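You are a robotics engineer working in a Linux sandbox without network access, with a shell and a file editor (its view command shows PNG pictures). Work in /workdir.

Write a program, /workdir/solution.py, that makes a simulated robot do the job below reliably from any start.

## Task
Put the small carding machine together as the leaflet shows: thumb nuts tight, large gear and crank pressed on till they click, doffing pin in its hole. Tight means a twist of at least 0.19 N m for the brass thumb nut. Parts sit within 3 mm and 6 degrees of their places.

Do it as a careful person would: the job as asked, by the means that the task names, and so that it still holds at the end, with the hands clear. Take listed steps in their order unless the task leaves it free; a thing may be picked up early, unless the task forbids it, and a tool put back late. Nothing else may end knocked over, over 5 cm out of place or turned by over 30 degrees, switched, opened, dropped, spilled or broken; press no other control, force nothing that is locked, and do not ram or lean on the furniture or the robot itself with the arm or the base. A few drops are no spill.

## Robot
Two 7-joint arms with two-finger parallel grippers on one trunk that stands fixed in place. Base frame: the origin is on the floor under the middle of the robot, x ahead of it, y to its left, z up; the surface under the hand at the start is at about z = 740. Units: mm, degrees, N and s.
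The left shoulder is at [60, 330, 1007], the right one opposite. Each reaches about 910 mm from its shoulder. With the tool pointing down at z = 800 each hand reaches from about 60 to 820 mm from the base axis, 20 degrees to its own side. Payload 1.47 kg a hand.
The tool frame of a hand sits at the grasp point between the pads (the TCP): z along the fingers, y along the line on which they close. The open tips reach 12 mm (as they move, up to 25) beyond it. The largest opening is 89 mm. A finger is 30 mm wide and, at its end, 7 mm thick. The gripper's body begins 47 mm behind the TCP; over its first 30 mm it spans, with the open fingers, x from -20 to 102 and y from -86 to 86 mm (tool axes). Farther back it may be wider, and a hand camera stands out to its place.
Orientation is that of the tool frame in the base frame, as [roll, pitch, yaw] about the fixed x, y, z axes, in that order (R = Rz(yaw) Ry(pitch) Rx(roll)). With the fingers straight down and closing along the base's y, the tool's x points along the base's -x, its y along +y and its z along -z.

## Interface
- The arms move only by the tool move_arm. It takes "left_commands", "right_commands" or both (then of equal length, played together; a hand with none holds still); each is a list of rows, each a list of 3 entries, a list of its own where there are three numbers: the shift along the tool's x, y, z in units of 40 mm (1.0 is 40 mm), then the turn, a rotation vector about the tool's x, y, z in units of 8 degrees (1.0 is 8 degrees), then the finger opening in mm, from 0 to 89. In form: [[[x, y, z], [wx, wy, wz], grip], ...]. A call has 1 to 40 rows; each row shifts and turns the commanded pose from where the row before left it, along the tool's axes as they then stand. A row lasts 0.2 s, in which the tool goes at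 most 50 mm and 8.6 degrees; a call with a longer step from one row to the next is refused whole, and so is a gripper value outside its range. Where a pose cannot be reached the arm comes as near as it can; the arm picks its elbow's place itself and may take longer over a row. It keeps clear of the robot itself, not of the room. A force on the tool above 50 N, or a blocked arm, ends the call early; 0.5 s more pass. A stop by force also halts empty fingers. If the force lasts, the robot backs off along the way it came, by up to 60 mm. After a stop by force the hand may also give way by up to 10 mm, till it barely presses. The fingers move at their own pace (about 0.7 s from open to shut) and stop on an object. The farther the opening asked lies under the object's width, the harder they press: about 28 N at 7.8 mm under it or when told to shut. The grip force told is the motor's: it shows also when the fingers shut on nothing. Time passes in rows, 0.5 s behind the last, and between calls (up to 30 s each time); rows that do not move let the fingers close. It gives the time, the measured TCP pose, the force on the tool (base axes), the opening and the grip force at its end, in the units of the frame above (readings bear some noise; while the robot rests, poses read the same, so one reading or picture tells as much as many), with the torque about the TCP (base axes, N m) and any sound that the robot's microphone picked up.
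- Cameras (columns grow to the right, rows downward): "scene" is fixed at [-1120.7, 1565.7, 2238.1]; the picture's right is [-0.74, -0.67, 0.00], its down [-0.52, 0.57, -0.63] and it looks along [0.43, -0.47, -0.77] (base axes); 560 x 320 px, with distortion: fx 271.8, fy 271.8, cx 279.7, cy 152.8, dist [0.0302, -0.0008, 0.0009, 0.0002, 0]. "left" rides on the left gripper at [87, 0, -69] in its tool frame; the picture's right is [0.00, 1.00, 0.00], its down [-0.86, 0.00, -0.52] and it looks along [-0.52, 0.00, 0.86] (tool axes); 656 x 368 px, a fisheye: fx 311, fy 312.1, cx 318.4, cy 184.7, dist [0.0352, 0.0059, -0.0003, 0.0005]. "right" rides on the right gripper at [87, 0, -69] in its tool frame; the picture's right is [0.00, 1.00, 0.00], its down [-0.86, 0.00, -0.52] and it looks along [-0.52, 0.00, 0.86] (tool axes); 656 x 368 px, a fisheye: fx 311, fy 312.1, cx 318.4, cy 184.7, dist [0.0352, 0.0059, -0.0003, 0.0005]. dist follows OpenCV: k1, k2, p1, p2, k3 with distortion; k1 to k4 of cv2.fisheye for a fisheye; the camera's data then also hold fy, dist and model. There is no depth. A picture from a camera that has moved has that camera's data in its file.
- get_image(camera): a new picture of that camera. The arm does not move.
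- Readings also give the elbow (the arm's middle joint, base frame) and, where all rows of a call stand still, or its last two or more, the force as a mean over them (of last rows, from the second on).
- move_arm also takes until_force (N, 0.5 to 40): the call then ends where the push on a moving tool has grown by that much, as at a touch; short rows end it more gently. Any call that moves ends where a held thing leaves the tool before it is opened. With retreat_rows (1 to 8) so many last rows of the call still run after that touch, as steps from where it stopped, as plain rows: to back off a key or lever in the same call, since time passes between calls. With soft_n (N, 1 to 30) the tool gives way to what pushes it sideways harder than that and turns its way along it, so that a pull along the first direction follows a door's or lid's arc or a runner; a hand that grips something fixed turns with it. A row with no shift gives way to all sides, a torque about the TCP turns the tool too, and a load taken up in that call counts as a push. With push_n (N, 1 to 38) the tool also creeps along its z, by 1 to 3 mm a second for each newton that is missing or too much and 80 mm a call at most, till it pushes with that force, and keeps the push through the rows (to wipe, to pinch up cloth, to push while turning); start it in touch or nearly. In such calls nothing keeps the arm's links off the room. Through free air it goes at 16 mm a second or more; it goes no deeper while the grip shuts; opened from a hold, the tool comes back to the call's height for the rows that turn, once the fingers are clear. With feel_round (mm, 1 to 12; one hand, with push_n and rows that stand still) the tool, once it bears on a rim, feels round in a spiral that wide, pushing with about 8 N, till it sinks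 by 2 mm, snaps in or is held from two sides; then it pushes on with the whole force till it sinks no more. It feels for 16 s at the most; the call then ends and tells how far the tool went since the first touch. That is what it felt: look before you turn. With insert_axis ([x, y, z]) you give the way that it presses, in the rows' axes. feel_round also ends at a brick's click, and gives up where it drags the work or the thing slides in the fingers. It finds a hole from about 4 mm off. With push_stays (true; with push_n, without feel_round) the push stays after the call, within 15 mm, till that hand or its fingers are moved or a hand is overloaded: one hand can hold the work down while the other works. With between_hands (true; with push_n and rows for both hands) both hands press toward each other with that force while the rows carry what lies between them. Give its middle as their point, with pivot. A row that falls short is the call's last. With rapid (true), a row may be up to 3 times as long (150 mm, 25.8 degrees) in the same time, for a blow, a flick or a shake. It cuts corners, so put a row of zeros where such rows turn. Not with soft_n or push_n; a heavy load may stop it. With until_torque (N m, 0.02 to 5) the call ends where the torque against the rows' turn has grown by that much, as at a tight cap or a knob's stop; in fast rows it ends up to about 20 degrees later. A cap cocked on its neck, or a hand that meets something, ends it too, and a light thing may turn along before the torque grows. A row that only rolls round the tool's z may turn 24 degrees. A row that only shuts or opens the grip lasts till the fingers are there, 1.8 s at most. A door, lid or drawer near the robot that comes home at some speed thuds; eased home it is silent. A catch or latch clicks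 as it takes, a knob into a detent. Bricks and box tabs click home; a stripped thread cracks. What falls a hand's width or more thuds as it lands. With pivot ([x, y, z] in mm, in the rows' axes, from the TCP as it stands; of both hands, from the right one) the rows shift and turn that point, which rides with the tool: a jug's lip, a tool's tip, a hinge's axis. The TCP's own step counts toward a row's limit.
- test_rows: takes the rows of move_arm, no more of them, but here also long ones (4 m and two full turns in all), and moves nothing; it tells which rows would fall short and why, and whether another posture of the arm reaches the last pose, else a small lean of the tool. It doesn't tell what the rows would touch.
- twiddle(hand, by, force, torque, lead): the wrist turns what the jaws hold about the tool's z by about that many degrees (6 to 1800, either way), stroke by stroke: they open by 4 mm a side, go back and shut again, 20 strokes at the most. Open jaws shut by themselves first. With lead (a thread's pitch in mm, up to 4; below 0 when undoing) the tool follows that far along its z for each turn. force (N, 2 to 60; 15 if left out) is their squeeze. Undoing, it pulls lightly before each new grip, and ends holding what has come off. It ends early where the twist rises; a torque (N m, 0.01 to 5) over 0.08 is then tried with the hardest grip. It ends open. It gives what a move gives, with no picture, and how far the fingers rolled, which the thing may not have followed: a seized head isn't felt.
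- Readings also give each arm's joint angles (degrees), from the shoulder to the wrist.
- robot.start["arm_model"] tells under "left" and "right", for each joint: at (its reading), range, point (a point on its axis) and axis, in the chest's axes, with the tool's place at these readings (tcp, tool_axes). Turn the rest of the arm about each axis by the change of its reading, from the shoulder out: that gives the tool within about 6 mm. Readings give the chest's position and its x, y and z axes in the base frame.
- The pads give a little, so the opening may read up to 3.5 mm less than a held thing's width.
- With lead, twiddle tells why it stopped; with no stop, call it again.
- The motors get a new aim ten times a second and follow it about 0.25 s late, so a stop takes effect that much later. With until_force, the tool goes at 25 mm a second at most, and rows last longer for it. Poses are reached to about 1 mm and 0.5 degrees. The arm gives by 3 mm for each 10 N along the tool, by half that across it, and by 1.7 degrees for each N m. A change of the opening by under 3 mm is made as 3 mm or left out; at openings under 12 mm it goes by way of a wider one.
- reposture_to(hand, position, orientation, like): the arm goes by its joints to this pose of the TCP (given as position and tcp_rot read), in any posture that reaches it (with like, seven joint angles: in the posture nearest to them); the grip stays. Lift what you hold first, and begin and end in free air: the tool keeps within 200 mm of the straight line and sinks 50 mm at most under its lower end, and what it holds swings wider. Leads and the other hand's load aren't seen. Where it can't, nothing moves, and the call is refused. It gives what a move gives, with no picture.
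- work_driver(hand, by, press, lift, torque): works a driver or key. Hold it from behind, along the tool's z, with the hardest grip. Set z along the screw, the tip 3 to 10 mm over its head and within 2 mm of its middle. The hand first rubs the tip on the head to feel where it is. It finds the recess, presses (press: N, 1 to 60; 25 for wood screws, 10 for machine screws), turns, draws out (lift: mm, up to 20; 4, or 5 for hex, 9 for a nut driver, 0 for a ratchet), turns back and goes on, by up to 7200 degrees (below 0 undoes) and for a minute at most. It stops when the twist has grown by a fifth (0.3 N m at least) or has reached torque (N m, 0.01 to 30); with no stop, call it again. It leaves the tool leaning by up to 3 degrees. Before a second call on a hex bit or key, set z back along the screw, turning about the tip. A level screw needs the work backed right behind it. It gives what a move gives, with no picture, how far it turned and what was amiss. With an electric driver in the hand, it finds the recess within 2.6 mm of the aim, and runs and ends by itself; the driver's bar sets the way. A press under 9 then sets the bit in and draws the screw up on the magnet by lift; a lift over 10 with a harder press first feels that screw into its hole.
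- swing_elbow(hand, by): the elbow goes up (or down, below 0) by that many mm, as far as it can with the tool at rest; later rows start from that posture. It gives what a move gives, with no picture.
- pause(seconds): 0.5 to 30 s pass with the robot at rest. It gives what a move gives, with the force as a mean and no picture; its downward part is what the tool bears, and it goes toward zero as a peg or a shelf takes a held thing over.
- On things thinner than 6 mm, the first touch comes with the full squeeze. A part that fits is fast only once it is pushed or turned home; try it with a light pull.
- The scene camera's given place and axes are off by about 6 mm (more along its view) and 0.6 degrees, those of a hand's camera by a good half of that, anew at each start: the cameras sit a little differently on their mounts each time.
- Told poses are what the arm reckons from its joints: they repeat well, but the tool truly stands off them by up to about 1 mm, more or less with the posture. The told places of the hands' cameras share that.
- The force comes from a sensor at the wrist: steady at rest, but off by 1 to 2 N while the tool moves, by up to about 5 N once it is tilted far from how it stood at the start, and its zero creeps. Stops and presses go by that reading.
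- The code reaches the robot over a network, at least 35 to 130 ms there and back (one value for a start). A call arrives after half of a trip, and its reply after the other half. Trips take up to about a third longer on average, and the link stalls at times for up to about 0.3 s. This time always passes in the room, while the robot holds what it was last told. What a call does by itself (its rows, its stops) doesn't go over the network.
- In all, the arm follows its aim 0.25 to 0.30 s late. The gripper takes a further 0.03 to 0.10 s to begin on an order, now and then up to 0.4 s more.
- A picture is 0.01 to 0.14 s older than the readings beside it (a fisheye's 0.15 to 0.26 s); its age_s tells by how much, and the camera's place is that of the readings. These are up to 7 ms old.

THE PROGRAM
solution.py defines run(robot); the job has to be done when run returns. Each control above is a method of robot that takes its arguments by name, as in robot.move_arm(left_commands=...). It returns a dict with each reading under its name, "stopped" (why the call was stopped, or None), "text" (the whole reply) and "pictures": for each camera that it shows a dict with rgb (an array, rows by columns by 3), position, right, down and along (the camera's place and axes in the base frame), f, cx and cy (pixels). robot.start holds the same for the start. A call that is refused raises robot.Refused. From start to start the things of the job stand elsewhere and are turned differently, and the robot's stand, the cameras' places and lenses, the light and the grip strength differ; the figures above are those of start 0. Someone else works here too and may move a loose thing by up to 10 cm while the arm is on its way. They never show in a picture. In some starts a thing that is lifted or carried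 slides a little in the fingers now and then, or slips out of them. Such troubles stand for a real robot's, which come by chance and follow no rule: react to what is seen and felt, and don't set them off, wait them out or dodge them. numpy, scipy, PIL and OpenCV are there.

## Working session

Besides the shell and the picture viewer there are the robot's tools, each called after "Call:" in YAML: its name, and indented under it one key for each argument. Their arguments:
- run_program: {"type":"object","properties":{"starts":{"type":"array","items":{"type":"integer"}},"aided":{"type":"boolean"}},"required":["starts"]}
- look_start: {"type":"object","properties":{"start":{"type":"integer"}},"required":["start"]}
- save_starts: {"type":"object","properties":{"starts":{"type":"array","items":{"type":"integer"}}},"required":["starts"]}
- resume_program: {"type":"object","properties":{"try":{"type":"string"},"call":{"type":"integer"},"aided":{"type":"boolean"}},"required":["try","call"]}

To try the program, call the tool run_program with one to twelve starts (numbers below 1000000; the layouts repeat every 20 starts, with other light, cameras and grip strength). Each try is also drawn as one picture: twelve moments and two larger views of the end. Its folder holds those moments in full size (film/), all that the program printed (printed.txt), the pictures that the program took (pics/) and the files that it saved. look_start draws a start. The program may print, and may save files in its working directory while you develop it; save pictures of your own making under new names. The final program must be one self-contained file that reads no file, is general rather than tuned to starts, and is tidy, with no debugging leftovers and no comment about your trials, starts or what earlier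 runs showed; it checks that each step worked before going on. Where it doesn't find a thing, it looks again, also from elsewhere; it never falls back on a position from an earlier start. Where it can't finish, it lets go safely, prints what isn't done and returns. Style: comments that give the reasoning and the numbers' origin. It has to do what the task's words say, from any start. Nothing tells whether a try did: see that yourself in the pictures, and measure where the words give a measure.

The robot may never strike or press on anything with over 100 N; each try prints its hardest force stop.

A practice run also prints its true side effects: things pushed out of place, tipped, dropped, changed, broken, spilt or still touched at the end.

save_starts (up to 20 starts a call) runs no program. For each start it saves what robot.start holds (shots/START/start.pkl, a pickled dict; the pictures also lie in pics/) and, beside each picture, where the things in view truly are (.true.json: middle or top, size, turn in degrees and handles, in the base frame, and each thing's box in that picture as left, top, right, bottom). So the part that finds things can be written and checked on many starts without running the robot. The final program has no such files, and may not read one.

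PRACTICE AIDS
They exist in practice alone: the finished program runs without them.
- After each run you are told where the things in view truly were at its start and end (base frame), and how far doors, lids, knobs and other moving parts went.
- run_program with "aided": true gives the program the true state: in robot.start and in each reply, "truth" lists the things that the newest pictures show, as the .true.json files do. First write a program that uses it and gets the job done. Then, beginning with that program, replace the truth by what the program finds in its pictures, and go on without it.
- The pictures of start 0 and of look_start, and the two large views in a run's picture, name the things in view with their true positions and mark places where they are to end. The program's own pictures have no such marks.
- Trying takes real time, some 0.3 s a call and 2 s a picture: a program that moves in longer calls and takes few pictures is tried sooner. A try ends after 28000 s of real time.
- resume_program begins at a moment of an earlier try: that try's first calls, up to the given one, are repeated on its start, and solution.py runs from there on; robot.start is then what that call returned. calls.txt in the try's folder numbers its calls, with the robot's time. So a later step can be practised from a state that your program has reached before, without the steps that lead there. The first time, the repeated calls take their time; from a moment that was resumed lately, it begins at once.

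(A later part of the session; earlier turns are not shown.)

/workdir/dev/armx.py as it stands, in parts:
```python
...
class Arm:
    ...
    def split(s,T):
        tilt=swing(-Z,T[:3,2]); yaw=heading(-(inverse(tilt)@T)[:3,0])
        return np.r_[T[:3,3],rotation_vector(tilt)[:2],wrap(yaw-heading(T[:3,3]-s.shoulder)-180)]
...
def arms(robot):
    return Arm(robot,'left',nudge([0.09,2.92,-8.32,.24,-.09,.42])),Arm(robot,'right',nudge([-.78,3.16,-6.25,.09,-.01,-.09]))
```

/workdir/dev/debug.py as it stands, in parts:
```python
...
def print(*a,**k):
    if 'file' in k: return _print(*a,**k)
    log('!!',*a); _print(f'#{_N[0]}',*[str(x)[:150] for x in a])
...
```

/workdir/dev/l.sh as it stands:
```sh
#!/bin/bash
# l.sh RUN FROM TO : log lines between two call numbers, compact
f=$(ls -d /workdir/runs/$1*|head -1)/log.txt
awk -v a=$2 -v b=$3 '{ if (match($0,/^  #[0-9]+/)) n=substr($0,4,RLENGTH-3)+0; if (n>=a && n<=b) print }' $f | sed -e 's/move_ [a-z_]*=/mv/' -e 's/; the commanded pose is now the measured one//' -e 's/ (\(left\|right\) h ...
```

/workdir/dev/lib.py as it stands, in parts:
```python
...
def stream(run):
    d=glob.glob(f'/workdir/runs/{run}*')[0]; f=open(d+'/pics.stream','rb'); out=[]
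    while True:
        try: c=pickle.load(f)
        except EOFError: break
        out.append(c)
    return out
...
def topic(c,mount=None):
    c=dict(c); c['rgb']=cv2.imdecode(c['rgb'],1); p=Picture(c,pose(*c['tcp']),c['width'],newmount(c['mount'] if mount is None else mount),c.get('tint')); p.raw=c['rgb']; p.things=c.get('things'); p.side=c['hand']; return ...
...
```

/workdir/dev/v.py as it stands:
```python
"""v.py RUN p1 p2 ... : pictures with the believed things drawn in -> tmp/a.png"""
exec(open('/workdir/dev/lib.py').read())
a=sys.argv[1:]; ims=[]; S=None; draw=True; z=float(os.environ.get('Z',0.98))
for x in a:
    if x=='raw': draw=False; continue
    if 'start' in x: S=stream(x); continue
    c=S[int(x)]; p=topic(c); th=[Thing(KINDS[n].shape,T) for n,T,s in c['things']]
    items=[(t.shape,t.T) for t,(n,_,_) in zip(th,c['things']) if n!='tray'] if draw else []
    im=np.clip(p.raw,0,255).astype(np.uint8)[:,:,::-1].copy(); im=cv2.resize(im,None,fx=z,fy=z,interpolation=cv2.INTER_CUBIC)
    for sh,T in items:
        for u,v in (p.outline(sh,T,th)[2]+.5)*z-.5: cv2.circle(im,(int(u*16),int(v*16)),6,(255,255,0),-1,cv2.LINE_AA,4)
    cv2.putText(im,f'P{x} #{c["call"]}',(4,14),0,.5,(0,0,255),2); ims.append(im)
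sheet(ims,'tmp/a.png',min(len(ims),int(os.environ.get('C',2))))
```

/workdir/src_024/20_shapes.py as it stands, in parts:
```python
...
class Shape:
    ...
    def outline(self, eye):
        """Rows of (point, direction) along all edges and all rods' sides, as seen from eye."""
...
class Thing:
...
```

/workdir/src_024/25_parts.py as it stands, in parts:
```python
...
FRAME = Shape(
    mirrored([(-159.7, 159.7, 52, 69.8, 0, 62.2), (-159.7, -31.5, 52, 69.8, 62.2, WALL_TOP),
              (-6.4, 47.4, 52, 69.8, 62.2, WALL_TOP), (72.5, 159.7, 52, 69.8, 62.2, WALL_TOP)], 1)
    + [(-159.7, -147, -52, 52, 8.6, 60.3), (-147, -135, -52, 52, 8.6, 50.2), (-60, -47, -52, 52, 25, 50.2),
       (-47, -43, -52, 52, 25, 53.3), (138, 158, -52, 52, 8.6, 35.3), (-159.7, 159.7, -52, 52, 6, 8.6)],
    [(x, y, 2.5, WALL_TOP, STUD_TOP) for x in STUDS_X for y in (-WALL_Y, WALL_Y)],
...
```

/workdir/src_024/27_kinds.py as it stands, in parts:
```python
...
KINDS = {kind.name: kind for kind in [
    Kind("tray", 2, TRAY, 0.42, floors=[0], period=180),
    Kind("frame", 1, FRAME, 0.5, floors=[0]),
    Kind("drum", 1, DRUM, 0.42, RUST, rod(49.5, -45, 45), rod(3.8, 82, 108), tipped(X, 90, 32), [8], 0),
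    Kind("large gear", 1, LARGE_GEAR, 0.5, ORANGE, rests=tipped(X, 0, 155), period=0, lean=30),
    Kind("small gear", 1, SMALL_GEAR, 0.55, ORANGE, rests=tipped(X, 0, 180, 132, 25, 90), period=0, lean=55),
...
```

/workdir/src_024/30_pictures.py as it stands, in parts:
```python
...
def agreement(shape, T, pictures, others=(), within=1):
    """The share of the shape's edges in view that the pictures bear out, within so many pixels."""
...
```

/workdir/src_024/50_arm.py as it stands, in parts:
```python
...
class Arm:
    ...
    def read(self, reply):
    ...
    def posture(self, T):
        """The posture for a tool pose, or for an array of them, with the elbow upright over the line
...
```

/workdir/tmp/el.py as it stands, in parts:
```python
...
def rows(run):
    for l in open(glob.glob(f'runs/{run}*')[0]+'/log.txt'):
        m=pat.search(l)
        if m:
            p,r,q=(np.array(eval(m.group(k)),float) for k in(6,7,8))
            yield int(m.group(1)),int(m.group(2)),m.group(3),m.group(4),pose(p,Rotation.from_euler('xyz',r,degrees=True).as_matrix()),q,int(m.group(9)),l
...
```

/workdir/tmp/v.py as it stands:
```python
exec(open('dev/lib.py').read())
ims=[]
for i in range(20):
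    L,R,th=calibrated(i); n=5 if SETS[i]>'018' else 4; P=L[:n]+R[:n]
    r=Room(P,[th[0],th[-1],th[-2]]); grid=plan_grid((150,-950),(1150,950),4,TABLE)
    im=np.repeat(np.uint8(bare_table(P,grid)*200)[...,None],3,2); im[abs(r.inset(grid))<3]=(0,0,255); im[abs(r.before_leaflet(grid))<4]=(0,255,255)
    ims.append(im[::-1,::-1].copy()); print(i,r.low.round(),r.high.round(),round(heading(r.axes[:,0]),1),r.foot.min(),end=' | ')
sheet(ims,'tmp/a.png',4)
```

```bash
cd /workdir && grep -E "^(mount|room|frame|found (frame|tray)|!!)" runs/024_start106/log.txt | cut -c1-200; W=190 dev/l.sh 024_start106 46 90 1 | grep -v "^found" | sed -e 's/ M \[[^]]*\]//' | head -60; python3 dev/v.py 024_start106 20 21 22 23
```

```text
found frame <[494.6,-62.9,740.0] hx-179.2 z[0.0,-0.0,1.0]> 0.76
found tray <[483.2,279.0,740.0] hx-1.2 z[-0.0,-0.0,1.0]> 0.56
found tray <[493.9,-376.7,740.0] hx163.3 z[-0.0,0.0,1.0]> 0.46
mount [86.36,1.45,-70.61] [-31.18,0.08,89.92]
mount [84.54,-0.88,-66.94] [-31.93,0.41,89.96]
room [280.0,-675.0] [1095.0,580.0] 740.0
!! Trying again,as the frame is not where it was.
frame left True <[496.8,-60.3,742.0] hx-179.3 z[-0.001,0.005,1.0]> by [2.2,2.5,2.0,-0.3,-0.0,-0.0] w 0.55
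!! Trying again,as no way for the right arm.
frame left True <[495.9,-61.7,740.0] hx-179.4 z[-0.0,-0.0,1.0]> by [-0.9,-1.4,-2.0,0.3,0.0,-0.1] w 0.61
!! Trying again,as no way for the right arm.
frame left True <[495.8,-62.0,740.0] hx-179.3 z[-0.0,-0.0,1.0]> by [-0.2,-0.3,0.0,0.0,-0.0,0.1] w 0.73
!! STOPPED at step 0 no way for the right arm
  #46 t87 r mv13 [544.8,-376.7,950.5] [-180,0.2,0.1] F [0.2,-0.2,0.3] w 88.7 0 q [30,5,-36,114,4,61,-8] ely -323
  #47 t88 r swing by=150 [544.6,-376.7,950.4] [-180,0.2,0] F [0.2,-0.2,0.3] w 88.7 0 q [30,5,-36,115,4,61,-8] ely -323 right hand out of reach,approached as far as the arm ca
  #48 image right P17 None
  #49 t91 r mv13 [463.3,-306.4,949.6] [179.8,0.2,89.8] F [0,-0.4,0.3] w 88.7 0.1 q [41,-14,-36,132,-10,60,-78] ely -373
  #50 t92 r swing by=150 [463.6,-306.5,949.7] [179.8,0.2,89.7] F [0.1,-0.3,0.2] w 88.7 0.1 q [41,-14,-36,132,-10,60,-78] ely -373 right hand out of reach,approached as far as
  #51 image right P18 None
  #52 t94 r mv8 [424,-356.9,950.2] [179.6,-0.3,140.3] F [0.1,-0.1,0.3] w 88.7 0.1 q [43,-27,-43,138,-19,63,-128] ely -422
  #53 t96 r swing by=150 [424.1,-356.7,950] [179.7,-0.3,140.2] F [0.5,-0.2,0.1] w 88.7 0.1 q [8,-19,-11,139,-4,60,-141] ely -346 right hand out of reach,approached as far as 
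  #54 image right P19 None
mount [86.36,1.45,-70.61] [-31.18,0.08,89.92]
mount [84.54,-0.88,-66.94] [-31.93,0.41,89.96]
room [280,-675] [1095,580] 740
== STEP 0 frame call 54 real 128 cpu 18
  #55 t119 r mv19 [300.5,-379.8,1250.4] [179.8,0.1,0.1] F [0.3,0,0] w 88.7 0.1 q [-28,-32,8,97,5,115,-19] ely -271
  #56 t125 l mv25 [398.3,-125.6,892.1] [-179.8,-0.3,0.2] F [-0.7,-0.2,-0.8] w 35.6 0.2 q [24,27,35,100,-18,60,65] ely 234
  #57 t126 l mv2 [401,-124.9,894.6] [-179.9,0.3,0.8] F [-0.6,0.4,-0.1] w 35.6 0.1 q [23,27,35,99,-17,60,65] ely 234
  #58 t127 l swing by=150 [401,-125,894.9] [-180,0.2,0.7] F [-0.4,0.6,-0.6] w 35.6 0.1 q [34,24,22,99,-10,59,60] ely 221 left hand out of reach,approached as far as the arm
  #59 image left P20 None
!! Trying again,as the frame is not where it was.
  #60 t129 l mv7 [493.5,-62,949.5] [179.7,0.2,43.2] F [-0.6,0.1,-0.8] w 35.6 0 q [32,23,13,90,-5,67,89] ely 235
  #61 image left P21 None
  #62 t135 l mv23 [494.7,-62.7,949.5] [-180,0.1,-127] F [-0.5,0.3,-0.4] w 35.6 0 q [12,28,38,89,-18,70,-74] ely 261
  #63 t136 l swing by=150 [496.2,-61.9,950] [179.8,0.1,-127.1] F [0,0.6,-0.4] w 35.6 0.1 q [23,25,23,89,-10,69,-79] ely 245 left hand out of reach,approached as far as the 
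  #64 image left P22 None
frame left True <[496.8,-60.3,742] hx-179.3 z[-0.001,0.005,1]> by [2.2,2.5,2,-0.3,-0,-0] w 0.55
  #65 t148 l mv17 [298.3,378.8,1250.1] [179.9,-0.1,-0.1] F [-0.4,0.1,-0.9] w 35.6 0 q [-9,-32,-1,98,-1,115,-11] ely 313
  #66 t149 l mv2 [300.4,379.9,1249.8] [180,-0.1,-0.2] F [-0.3,0.1,-0.4] w 35.6 0.1 q [-9,-32,-1,97,-1,114,-11] ely 314
  #67 t155 l mv25 [404,-121,893.9] [180,-0.2,0.7] F [-0.5,0.3,-0.1] w 35.6 0 q [13,30,47,99,-25,62,70] ely 251
  #68 t156 l mv2 [402.8,-121.6,896.9] [179.4,0.2,1.3] F [-0.6,0,-0.2] w 35.6 0.1 q [13,30,48,99,-24,61,70] ely 252
  #69 t157 l swing by=150 [402.7,-121.5,896.9] [179.4,0.2,1.3] F [-0.4,0.4,-0.3] w 35.6 0 q [37,23,18,100,-8,58,59] ely 221 left hand out of reach,approached as far as the 
  #70 image left P23 None
!! Trying again,as no way for the right arm.
  #71 t162 l mv7 [497.4,-61,951.8] [-179.6,-0.1,43] F [-0.8,0,0] w 35.6 0.1 q [35,24,9,88,-4,69,87] ely 229
  #72 image left P24 None
  #73 t167 l mv23 [497.5,-60.9,951.7] [-179.7,0,-126.9] F [-0.5,0.2,-0.4] w 35.6 0.1 q [15,27,34,89,-16,69,-75] ely 258
  #74 t168 l swing by=150 [497.2,-61.2,951.8] [-179.8,0,-126.9] F [-0.2,0.5,-0.2] w 35.6 0 q [31,24,14,89,-6,68,-81] ely 236 left hand out of reach,approached as far as
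  #75 image left P25 None
frame left True <[495.9,-61.7,740] hx-179.4 z[-0,-0,1]> by [-0.9,-1.4,-2,0.3,0,-0.1] w 0.61
  #76 t179 l mv17 [299.2,380.8,1249.3] [179.8,-0.4,0] F [-0.9,0.5,-0.2] w 35.6 0.1 q [-1,-33,-6,98,-3,114,-7] ely 334
  #77 t185 l mv25 [400.8,-123.2,892.2] [-179.9,0.5,0.9] F [-0.7,0.3,-0.3] w 35.6 0.2 q [21,28,38,99,-19,60,66] ely 238
  #78 t186 l mv2 [400.7,-123.8,893.6] [-179.9,0,0.4] F [-0.9,0.1,-0.1] w 35.6 0.1 q [21,27,38,99,-19,60,66] ely 238
  #79 t187 l swing by=150 [400.6,-124,894] [-179.9,0,0.4] F [-1,0.4,-0.5] w 35.6 0 q [30,25,28,99,-13,59,62] ely 227 left hand out of reach,approached as far as the arm
  #80 image left P26 None
!! Trying again,as no way for the right arm.
  #81 t191 l mv7 [496.5,-60.9,950.3] [179.9,0,43.3] F [-0.8,0.4,-0.2] w 35.6 0.1 q [27,24,18,89,-8,68,90] ely 240
  #82 image left P27 None
  #83 t197 l mv23 [496.5,-61.3,949.8] [-179.9,-0.2,-127.2] F [-0.7,0.3,-0.5] w 35.6 0.1 q [7,30,45,89,-22,70,-72] ely 272
  #84 t198 l swing by=150 [496.4,-61.4,949.9] [-179.9,-0.2,-127.1] F [-0.6,0.2,-0.2] w 35.6 0 q [13,27,36,89,-17,69,-75] ely 260 left hand out of reach,approached as fa
  #85 image left P28 None
frame left True <[495.8,-62,740] hx-179.3 z[-0,-0,1]> by [-0.2,-0.3,0,0,-0,0.1] w 0.73
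  #86 t208 l mv17 [299.5,380.1,1250.8] [-179.9,0.1,0] F [-0.5,0.5,-0.7] w 35.6 0.1 q [-22,-32,5,97,3,115,-16] ely 285
  #87 t213 l mv25 [402.3,-125.1,893.4] [-179.8,-0.1,0.4] F [-0.5,-0.1,-0.1] w 35.6 0 q [-80,-37,122,98,34,65,32] ely 127
  #88 t215 l swing by=150 [402.1,-124.6,893.7] [-179.9,-0.1,0.4] F [-1,0.8,-0.3] w 35.6 0 q [-103,-25,152,99,13,59,45] ely 173 left hand out of reach,approached as far 
  #89 image left P29 None
!! STOPPED at step 0 no way for the right arm
```

View /workdir/tmp/a.png

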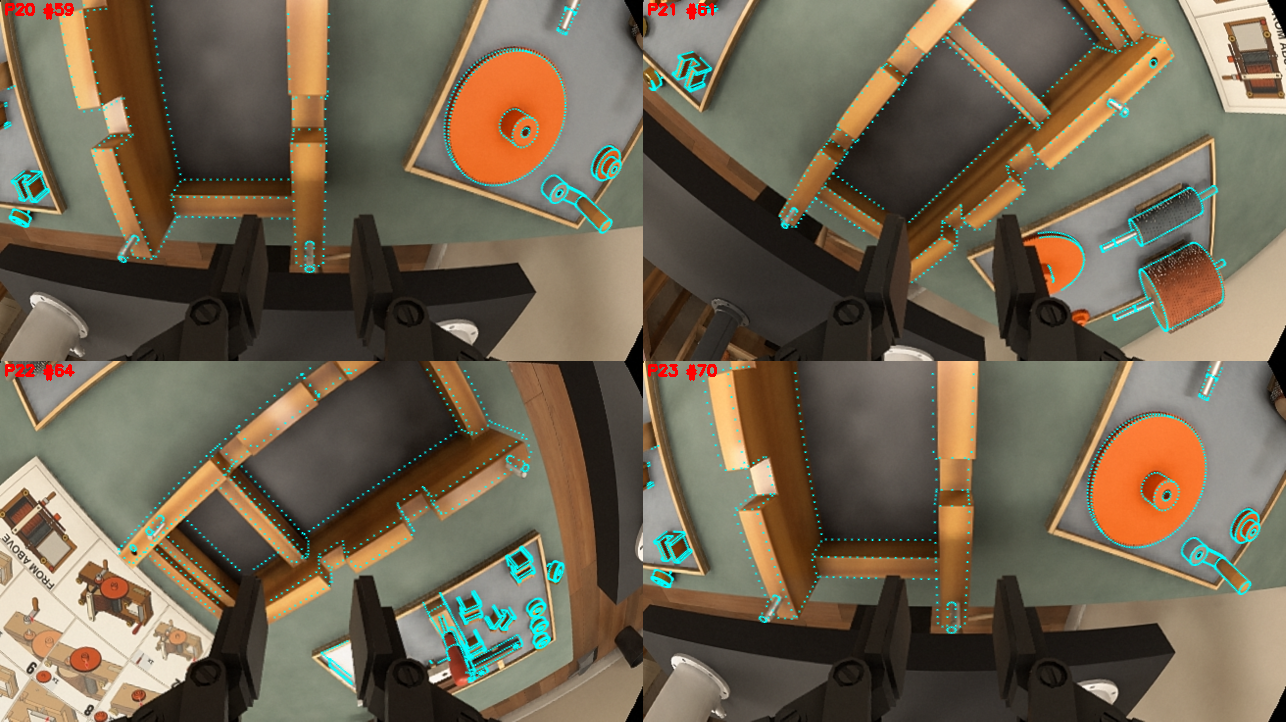

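```bash
cd /workdir && cat > tmp/sw.py <<'E'
exec(open('tmp/el.py').read().split("if __name__")[0])
runs=['024_start%d'%n for n in (100,102,103,104,106,107,109)]+['021_start80','021_start83','021_start94']
Q=[]; res={True:[],False:[]}
for run in runs:
    R=list(rows(run)); byn={r[0]:r for r in R}
    for i,(n,t,s,name,T,q,ey,l) in enumerate(R):
        Q.append(abs(q[2]))
        if abs(q[2])>55: print(run,n,s,name,T[:3,3].round(),q,'nominal',arms[s].posture(T).joints.round(), 'prev',[r[5] for r in R[:i] if r[2]==s][-1])
    for k,c in enumerate(stream(run)):
        th=[Thing(KINDS[n].shape,T) for n,T,s in c['things']]
        r=byn.get(c['call']-1)
        if len(th)<6 or r is None or c['held'] is not None: continue
        sw=r[3]=='swing' and abs(r[5]-byn[r[0]-1][5]).max()>8 if r[0]-1 in byn else False
        if not sw and k%4: continue
        p=topic(c)
        if len(p.outline(FRAME,th[0].T,th[1:])[0])>150: res[sw].append(agreement(FRAME,th[0].T,[p],th[1:]))
print(np.percentile(Q,[50,90,99,100]))
for k,v in res.items(): print(k,len(v),np.percentile(v,[5,25,50,75]))
E
python3 tmp/sw.py | cut -c1-220 | tail -30
```

```text
024_start100 249 r move_ [487.  62. 951.] [ -2.  35.  59.  90. -31.  72. -66.] nominal [ 42.  21.   0.  92.   0.  66. -85.] prev [ 18.  25.  30.  90. -13.  68.  93.]
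024_start102 108 l move_ [512.  85. 951.] [-23.  15.  56. 108. -14.  64. -75.] nominal [ 28.   9.  -0. 109.   0.  62. -85.] prev [ -4.  11.  35. 108.  -7.  63.  90.]
024_start102 358 l twidd [407.  31. 873.] [ -36.   26.   81.  126.  -34.   54. -175.] nominal [ 41.   5.  -0. 128.  -1.  47. 161.] prev [ -5.   7.  46. 127.  -7.  48.  56.]
024_start102 359 l twidd [407.  31. 872.] [ -37.   26.   82.  127.  -35.   53. -175.] nominal [ 41.   4.  -0. 129.  -2.  46. 161.] prev [ -36.   26.   81.  126.  -34.   54. -175.]
024_start102 361 l move_ [406.  30. 917.] [-14.   1.  56. 125.  -2.  54. -70.] nominal [ 41.   0.  -0. 125.  -2.  54. -70.] prev [-13.   8.  55. 128. -11.  47. -63.]
024_start103 221 r move_ [440.  65. 950.] [ -4.  28.  61.  99. -26.  69. 103.] nominal [ 46.  16.   0. 100.  -0.  65.  85.] prev [-19. -32.   4.  97.   2. 115. -15.]
024_start103 224 r move_ [442.  64. 950.] [-10.  34.  70.  98. -33.  72. -63.] nominal [ 46.  16.   0. 100.  -0.  64. -85.] prev [  9.  20.  43.  99. -15.  66.  96.]
024_start103 404 l twidd [337. 119. 868.] [ 103.  -35.  -65.  148.  -39.   55. -175.] nominal [ 37. -15.   0. 150.  -0.  44. 154.] prev [  45.  -16.   -8.  150.   -2.   44. -163.]
024_start104 186 r move_ [517. -64. 950.] [-28.  26.  68. 104. -27.  68. -67.] nominal [ 30.  12.   0. 105.  -0.  63. -85.] prev [ -5.  15.  39. 105. -11.  64.  92.]
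024_start104 615 l move_ [514. -63. 952.] [  1.  39.  57.  83. -33.  76. -66.] nominal [ 41.  26.  -0.  85.   0.  69. -85.] prev [ 20.  29.  28.  84. -14.  70.  93.]
024_start104 616 l move_ [515. -63. 950.] [  1.  39.  57.  82. -33.  76. -66.] nominal [ 41.  27.  -0.  84.  -0.  70. -85.] prev [  1.  39.  57.  83. -33.  76. -66.]
024_start106 87 l move_ [ 402. -125.  893.] [-80. -37. 122.  98.  34.  65.  32.] nominal [53. 23. -0. 99. -0. 58. 54.] prev [-22. -32.   5.  97.   3. 115. -16.]
024_start106 88 l swing [ 402. -125.  894.] [-103.  -25.  152.   99.   13.   59.   45.] nominal [53. 23. -0. 99. -0. 58. 54.] prev [-80. -37. 122.  98.  34.  65.  32.]
024_start107 367 l move_ [481.  52. 950.] [-26.  16.  65. 110. -17.  64. -73.] nominal [ 33.   7.  -0. 111.   0.  62. -85.] prev [ -5.  10.  41. 111.  -7.  62.  90.]
021_start80 394 l twidd [390.   2. 873.] [ -27.   25.   76.  123.  -28.   55. -175.] nominal [ 44.   7.  -0. 124.   2.  50. 163.] prev [  6.  10.  39. 124.  -5.  51.  48.]
021_start80 395 l twidd [391.   2. 872.] [ -27.   26.   76.  123.  -30.   55. -175.] nominal [ 44.   7.  -0. 125.   1.  50. 162.] prev [ -27.   25.   76.  123.  -28.   55. -175.]
021_start83 217 r move_ [444.  63. 951.] [ -3.  26.  58.  98. -24.  69. 101.] nominal [46. 16.  0. 99. -0. 65. 85.] prev [-18. -32.   3.  97.   2. 115. -14.]
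021_start83 220 r move_ [444.  62. 949.] [ -3.  26.  58.  99. -24.  68. -69.] nominal [ 46.  16.   0. 100.  -0.  64. -85.] prev [ 17.  18.  32.  99. -11.  66.  92.]
021_start94 240 l move_ [485.  54. 952.] [-32.  21.  73. 110. -22.  65. -69.] nominal [ 33.   7.  -0. 111.   0.  62. -85.] prev [ -8.  11.  44. 110.  -9.  63.  92.]
021_start94 288 l move_ [486.  54. 950.] [-21.  14.  58. 110. -14.  63. -75.] nominal [ 33.   8.  -0. 110.   0.  62. -85.] prev [ -3.  10.  39. 110.  -7.  62.  90.]
021_start94 350 l twidd [387.  -8. 873.] [ -23.   25.   73.  122.  -28.   56. -175.] nominal [ 45.   8.  -0. 123.   2.  51. 163.] prev [ -7.  14.  54. 122. -11.  52.  53.]
021_start94 351 l twidd [386.  -8. 872.] [ -22.   25.   72.  122.  -27.   56. -176.] nominal [ 46.   8.  -0. 123.   1.  51. 163.] prev [ -23.   25.   73.  122.  -28.   56. -175.]
[ 16.  35.  53. 152.]
True 57 [0.25 0.42 0.56 0.65]
False 110 [0.29 0.49 0.57 0.66]
```

```bash
cd /workdir && grep -nE "^(!!|== STEP 1[78]|refit (post|rail)|fetched post|hold post)" runs/024_start103/log.txt | cut -c1-200; grep -E " image " runs/024_start103/log.txt | tail -14 | cut -c1-40 | tr '\n' ' '
```

```text
229:!! Trying again,as the block has left the fingers.
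391:refit rail True <[523.7,453.9,736.9] hx0.2 z[0.0,0.0,1.0]> by [-10.1,0.5,-4.2,-1.4,-0.2,-0.0] w 0.53 [0.49,0.48]
392:!! Trying again,as no way was found to grip the rail.
402:refit rail True <[529.1,385.9,752.9] hx7.2 z[-0.051,0.009,0.999]> by [0.5,0.6,0.6,-1.1,-0.3,-0.0] w 0.59 [0.6,0.58]
405:refit rail True <[529.1,385.9,753.0] hx7.2 z[-0.05,0.008,0.999]> by [-0.1,-0.0,0.1,0.0,0.1,0.0] w 0.6 [0.6,0.58,0.63]
434:refit rail True <[534.5,454.6,739.9] hx-0.0 z[0.0,0.0,1.0]> by [10.7,0.7,3.0,-0.0,0.0,-0.2] w 0.56 [0.48,0.58]
437:refit rail True <[534.3,454.6,740.1] hx0.0 z[0.0,0.0,1.0]> by [-0.2,0.0,0.2,0.0,-0.0,0.0] w 0.55 [0.48,0.56,0.52]
451:refit rail True <[526.1,493.9,739.9] hx-0.1 z[-0.004,0.019,1.0]> by [1.1,-1.1,-0.1,-1.1,-0.2,-0.1] w 0.58 [0.53,0.6]
454:refit rail True <[526.1,494.0,740.3] hx-0.2 z[-0.001,0.018,1.0]> by [0.1,0.2,0.4,0.0,0.2,-0.1] w 0.59 [0.49,0.61,0.66]
583:!! Trying again,as the nut is not where it was.
702:!! Trying again,as the frame is not where it was.
803:== STEP 17 post call 583 real 2535 cpu 85
814:refit post True <[422.4,243.2,760.3] hx0.0 z[0.0,-0.0,1.0]> by [0.2,0.5,0.3,0.3,-0.1,0.0] w 0.59 [0.57,0.59]
817:refit post True <[422.4,243.2,759.9] hx0.0 z[0.0,-0.0,1.0]> by [-0.1,0.0,-0.3,-0.0,0.0,0.0] w 0.54 [0.55,0.59,0.36]
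822:fetched post left final True tilt 0.4 goal <[506.4,14.7,825.8] hx4.9 z[-0.0,-0.0,1.0]>
826:hold post [-0.42,0.17,-0.04] [-0.02,-0.32,0.0] agree [0.58,0.65] frame 0.43
841:== STEP 18 post call 610 real 2646 cpu 107
846:refit post True <[422.4,279.0,760.2] hx0.0 z[0.0,0.0,1.0]> by [0.2,0.2,0.5,0.2,-0.2,0.0] w 0.57 [0.58,0.53]
849:refit post True <[422.6,279.0,760.6] hx0.0 z[0.0,-0.0,1.0]> by [0.2,-0.0,0.4,0.0,0.0,0.0] w 0.58 [0.57,0.53,0.59]
854:fetched post left final True tilt 0.1 goal <[496.0,136.3,825.8] hx-160.1 z[-0.0,-0.0,1.0]>
856:!! Trying again,as the left arm did not get through: stopped in row 18 (left hand): the held thing left the tool; the commanded pose is now the measured one.
865:refit post True <[443.1,117.3,742.7] hx0.0 z[0.0,0.0,1.0]> by [-32.3,-61.8,2.7,-0.0,0.0,0.0] w 0.53 [0.51,0.28,0.0]
875:refit post True <[433.1,89.3,742.8] hx-0.1 z[0.036,0.088,0.996]> by [-10.0,-28.0,0.2,-5.0,2.1,-0.0] w 0.5 [0.5,0.0]
876:!! Trying again,as no way was found to grip the post.
886:refit post True <[429.2,90.9,743.5] hx-0.4 z[0.104,0.039,0.994]> by [-3.9,1.7,0.7,2.8,3.9,-0.4] w 0.59 [0.61,0.27]
887:!! Trying again,as no way was found to grip the post.
897:refit post True <[430.1,91.9,747.2] hx-0.3 z[0.097,0.015,0.995]> by [0.9,1.0,3.7,1.4,-0.4,-0.1] w 0.56 [0.55,0.31]
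898:!! STOPPED at step 18 no way was found to grip the post
  #627 image left P175 None   #629 image left P176 None   #631 image left P177 None   #633 image left P178 None   #635 image left P179 None   #637 image left P180 None   #639 image left P181 None   #641 image left P182 None   #643 image left P183 None   #645 image left P184 None   #647 image left P185 None   #649 image left P186 None   #651 image left P187 None   #653 image left P188 None 
```

```bash
cd /workdir && python3 dev/v.py 024_start103 175 176 177 181 183 184 187 188; W=170 dev/l.sh 024_start103 617 628
```

```text
  #617 t1806 l mv3 [422.1,279,854] [-180,-0.1,75.3] F [0.1,-0.2,0.4] w 25.5 0 q [-2,-10,10,148,2,42,82]
  #618 t1808 l mv7 until_f=5 [422.5,278.5,832] [180,-0.1,74.8] F [0.1,-0.1,0.5] w 25.5 0 q [-2,-6,10,149,2,37,82]
  #619 t1809 l mv2 [422.6,278.5,832] [180,-0.1,74.8] F [0.1,-0.2,0.6] w 14 28.1 q [-2,-6,10,149,2,37,82]
  #620 t1812 l mv9 until_f=15 [422.6,278.3,866.9] [180,-0.1,74.7] F [0,-0.2,-0.2] w 14 28 q [-2,-11,10,147,2,44,81]
fetched post left final True tilt 0.1 goal <[496,136.3,825.8] hx-160.1 z[-0,-0,1]>
  #621 t1816 l mv24 [475,179.5,928.8] [179.9,-0.1,-37.5] F [-0.1,0.1,0.5] w 0 22.4 q [12,-3,8,127,1,56,-18] heard: thud STOP 18: the held thing left the tool
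!! Trying again,as the left arm did not get through: stopped in row 18: the held thing left the tool.
  #622 t1817 l mv2 [474.9,179.5,928.5] [179.8,-0.1,-37.4] F [-0.1,0.1,0.5] w 12 0.1 q [12,-3,8,127,1,56,-18]
  #623 t1820 l mv11 until_f=10 [474.6,179.4,973.7] [179.8,-0.1,-37.4] F [0.2,-0.2,0.2] w 12 0 q [12,-6,7,122,1,64,-18]
  #624 t1823 l mv12 [475.8,179.1,949.6] [180,-0.1,-119.9] F [0.2,-0.4,0.6] w 12 0.1 q [15,-4,4,124,0,60,-100]
  #626 t1827 l mv14 [475.8,179,949.8] [-179.7,0,-20] F [0,-0.2,0.2] w 12 0 q [12,-4,8,124,0,60,0]
  #628 t1830 l mv14 [476,179.4,949.9] [179.9,-0.1,79.8] F [0,-0.2,0.6] w 12 0.1 q [8,-4,11,124,1,60,99]
```

View /workdir/tmp/a.png

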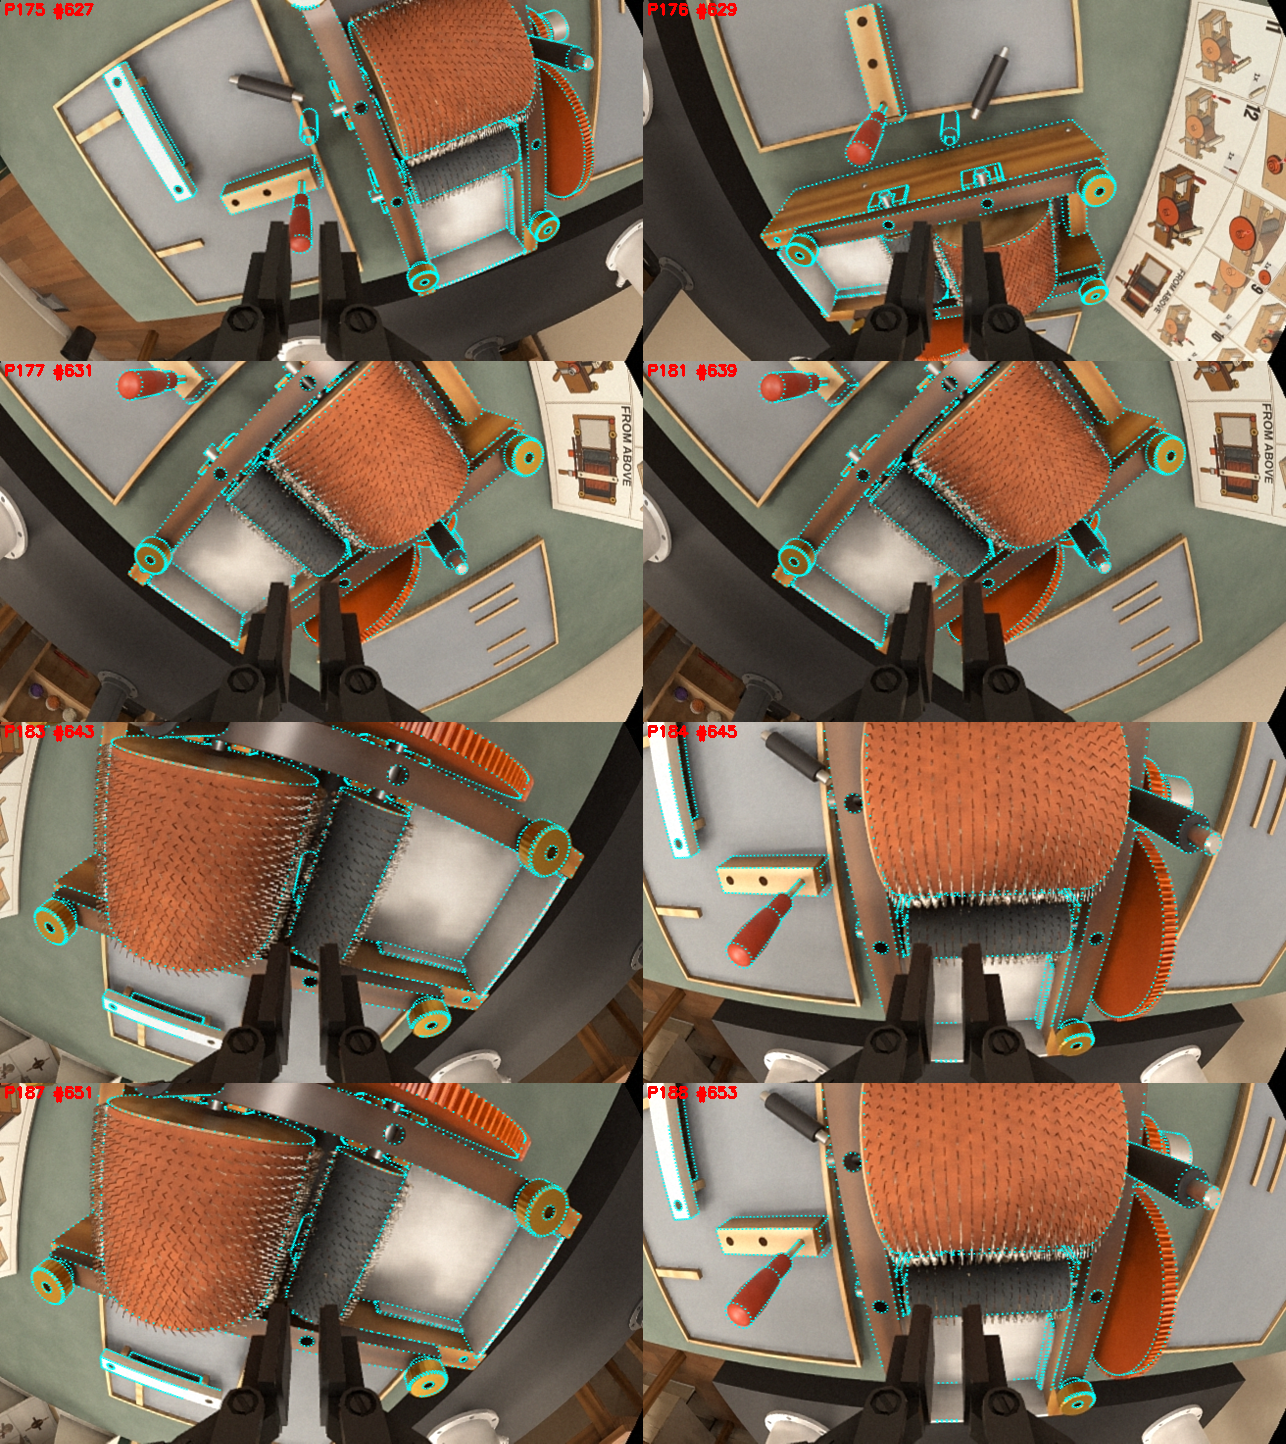

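```bash
cd /workdir && grep -nE "^(!!|==)" runs/024_start104/log.txt | cut -c1-140 | head -14; W=175 dev/l.sh 024_start104 112 150
```

```text
77:== STEP 0 frame call 49 real 144 cpu 35
110:== STEP 1 block call 77 real 224 cpu 38
141:== STEP 2 block call 98 real 269 cpu 40
174:!! Trying again,as the block does not sit right.
212:!! Trying again,as the block does not sit right.
261:== STEP 3 block call 180 real 520 cpu 57
302:== STEP 4 block call 210 real 594 cpu 61
341:== STEP 5 pan call 238 real 645 cpu 64
372:== STEP 6 drum call 259 real 686 cpu 66
412:== STEP 7 roller call 288 real 748 cpu 69
427:!! Trying again,as the right arm did not get through: stopped in row 38 (right hand): the held thing left the tool; the commanded pose i
491:== STEP 8 rail call 348 real 892 cpu 86
528:== STEP 9 rail call 375 real 941 cpu 89
557:== STEP 10 nut call 395 real 976 cpu 90
  #112 t235 l mv5 [588.5,-10.1,865.5] [-179.8,-0.4,-4.8] F [0,-0.2,-1.2] w 24.8 27.6 q [21,37,16,83,-11,61,34]
     rel [-0.1,0,28.8,0.1,-0.1,0.1]
  #113 t237 l mv10 until_f=3.5 [588.9,-9.6,855.7] [-179.7,-0.3,-4.8] F [0.1,-0.4,-1.1] w 24.8 28.1 q [21,38,16,84,-12,60,35] STOP 6: touch
     rel [0.2,0.6,19,0.2,-0,0.1]
  #114 t256 l mv3 push_n=10 feel_ro=3 [585.8,-7.6,835.8] [179.6,-0.3,-4.2] F [2.1,-8.7,5.6] w 24.8 27.8 q [21,38,15,86,-11,56,35] the left tool went since the first touch: [-3
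     rel [-3.1,1.9,-0.9,-0.5,-0,0.7]
  #115 t257 l mv2 [585.8,-7.6,835.8] [179.7,-0.3,-4.2] F [0.3,-0.6,-0.4] w 30.4 0.1 q [21,38,15,86,-11,56,35]
  #116 t259 l mv5 [584.9,-0.3,873.2] [-179.9,0.4,-3.4] F [0.3,-0.5,-0.5] w 30.4 0 q [21,35,15,84,-10,62,34]
  #117 t260 l mv2 [585.8,-7.5,880.9] [179.9,-0.3,-4.4] F [0.4,-0.3,-0.5] w 30.4 0 q [21,35,15,83,-10,62,34]
  #118 t261 l mv2 [587.8,-9.6,914.6] [179.9,-0.1,2] F [0.2,-0.5,-0.5] w 30.4 0 q [22,34,14,79,-9,67,40]
  #120 t263 l mv10 [588.2,-9.3,914.2] [-179.9,0,-67.5] F [0.2,-0.5,-0.9] w 30.4 0 q [14,36,26,79,-16,69,-26]
confirm block [-0.2,-0.3,0.7,0.1,-0.4,-0.5] w 0.3
confirm block [2.3,1.7,4.5,-0.8,-11.1,0.6] w 0.48
!! Trying again,as the block does not sit right.
  #122 t267 l mv9 [522.9,-65.7,950.3] [179.9,0,-125.5] F [0.1,-0.4,-0.7] w 30.4 0.1 q [13,33,38,81,-20,73,-73]
  #123 t268 l swing by=150 [522.9,-65.7,950.4] [179.9,0,-125.4] F [0.2,-0.5,-0.6] w 30.4 0.1 q [20,31,28,81,-15,72,-76] left hand out of reach,approached as far as the arm can
  #125 t273 l mv23 [523,-66.1,950.1] [-179.9,0.3,44.4] F [0.2,-0.2,-0.6] w 30.4 0 q [39,28,2,81,0,70,85]
frame left True <[521.7,-63.5,740] hx-4.2 z[0,0,1]> by [-1.3,2,0,0,-0,0.8] w 0.76
  #127 t276 l mv7 [588.8,-7.5,908.9] [-179.8,-0.2,2.2] F [0.2,-0.3,-0.6] w 30.4 0 q [28,34,6,80,-4,66,37]
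  #129 t278 l mv10 [587.9,-8,908.2] [-179.9,0,-67.5] F [0.3,-0.4,-0.5] w 30.4 0.2 q [19,35,18,80,-11,67,-28]
refit block True <[588.7,-6.5,799.9] hx-4.4 z[-0.098,0.01,0.995]> by [-1.8,1.9,-6.8,1.1,5.4,-0] w 0.51 [0.63,0.4]
  #131 t281 l mv9 [580.8,-5.9,879.6] [179.8,-5.7,-4.4] F [0,-0.4,-0.5] w 36.3 0.1 q [28,30,6,92,-7,53,34]
refit block True <[586.6,-6.4,800.7] hx-4.4 z[0,0,1]> by [-2.1,0.1,0.8,0.6,5.6,0] w 0.48 [0.62,0.4,0.35]
  #133 t282 l mv3 [586.7,-6.7,857.2] [180,0,-4.5] F [0,-0.3,-0.5] w 36.3 0 q [27,36,7,84,-5,60,31]
  #134 t284 l mv7 until_f=5 [586.7,-6.6,835.9] [-179.9,0,-4.5] F [0.1,-0.6,-0.5] w 36.3 0.1 q [27,38,7,86,-5,57,31]
  #135 t286 l mv2 [586.5,-6.7,835.7] [180,0,-4.5] F [-0.1,-0.9,-0.5] w 24.8 28.1 q [27,38,7,86,-5,57,31]
  #136 t288 l mv9 until_f=15 [586.5,-6.3,871.3] [180,0,-4.5] F [0,-0.5,-1.5] w 24.8 28 q [27,35,7,84,-5,61,31]
fetched block left final True tilt 0 goal <[586,-7,802.2] hx-4.2 z[0,0,1]>
  #137 t290 l mv4 [586.2,-7.2,884] [-179.9,0.1,-4] F [0.2,-0.5,-1.5] w 24.8 27.7 q [27,35,7,83,-5,63,31]
hold block [-1.07,-0.07,-0.79] [0.01,-1.31,-0.06] agree [0.49,0.75] frame 0.64
  #139 t291 l mv5 [587.2,-7.3,864.9] [-180,-1,-4] F [0.4,-0.3,-1.3] w 24.8 27.9 q [28,35,7,85,-5,59,32]
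     rel [0.3,-0.1,28.3,0,0.3,0.2]
  #140 t293 l mv10 until_f=3.5 [585.9,-6.9,855.8] [179.8,-1.4,-4.3] F [-0.2,-0.3,-1.6] w 24.8 28.7 q [28,35,7,87,-5,57,32] STOP 7: touch
     rel [-0.8,0,19.2,-0.2,-0.1,-0.1]
  #141 t312 l mv3 push_n=10 feel_ro=3 [581,-5.6,835.5] [179.5,-0.4,-3.3] F [1.3,-3.4,5.7] w 24.8 27.9 q [27,36,7,88,-5,55,32] the left tool went since the first touch: [-5.1,1
     rel [-6.3,0.8,-1.1,-0.5,0.9,0.9]
  #142 t313 l mv2 [581,-5.6,835.4] [179.5,-0.4,-3.3] F [0,-0.5,-0.5] w 30.4 0.1 q [27,36,7,88,-5,55,32]
  #143 t315 l mv5 [578.4,-2.5,873.6] [179.8,0.2,-3.8] F [-0.1,-0.5,-0.6] w 30.4 0 q [27,33,7,86,-4,60,31]
  #144 t316 l mv2 [581.3,-4.9,880.3] [179.5,-0.4,-3.3] F [0,-0.5,-0.5] w 30.4 0.1 q [27,33,7,86,-4,61,32]
  #145 t317 l mv2 [586.2,-7.4,915.5] [-179.9,-0.1,2.3] F [-0.2,-0.8,-0.5] w 30.4 0 q [28,33,6,80,-4,67,37]
  #147 t320 l mv10 [586.2,-6.6,914.4] [179.9,0,-67.8] F [0.1,-0.6,-0.5] w 30.4 0.1 q [20,34,18,80,-11,68,-29]
confirm block [0.3,0.4,0.1,-0.1,0.2,-0.3] w 0.34
confirm block [-5.1,0.4,1.1,-0.5,2.5,0.5] w 0.49
!! Trying again,as the block does not sit right.
  #149 t323 l mv9 [521.6,-64,949.9] [-179.8,0,-125.3] F [0.1,-0.7,-0.7] w 30.4 0.1 q [18,30,30,82,-16,71,-76]
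```

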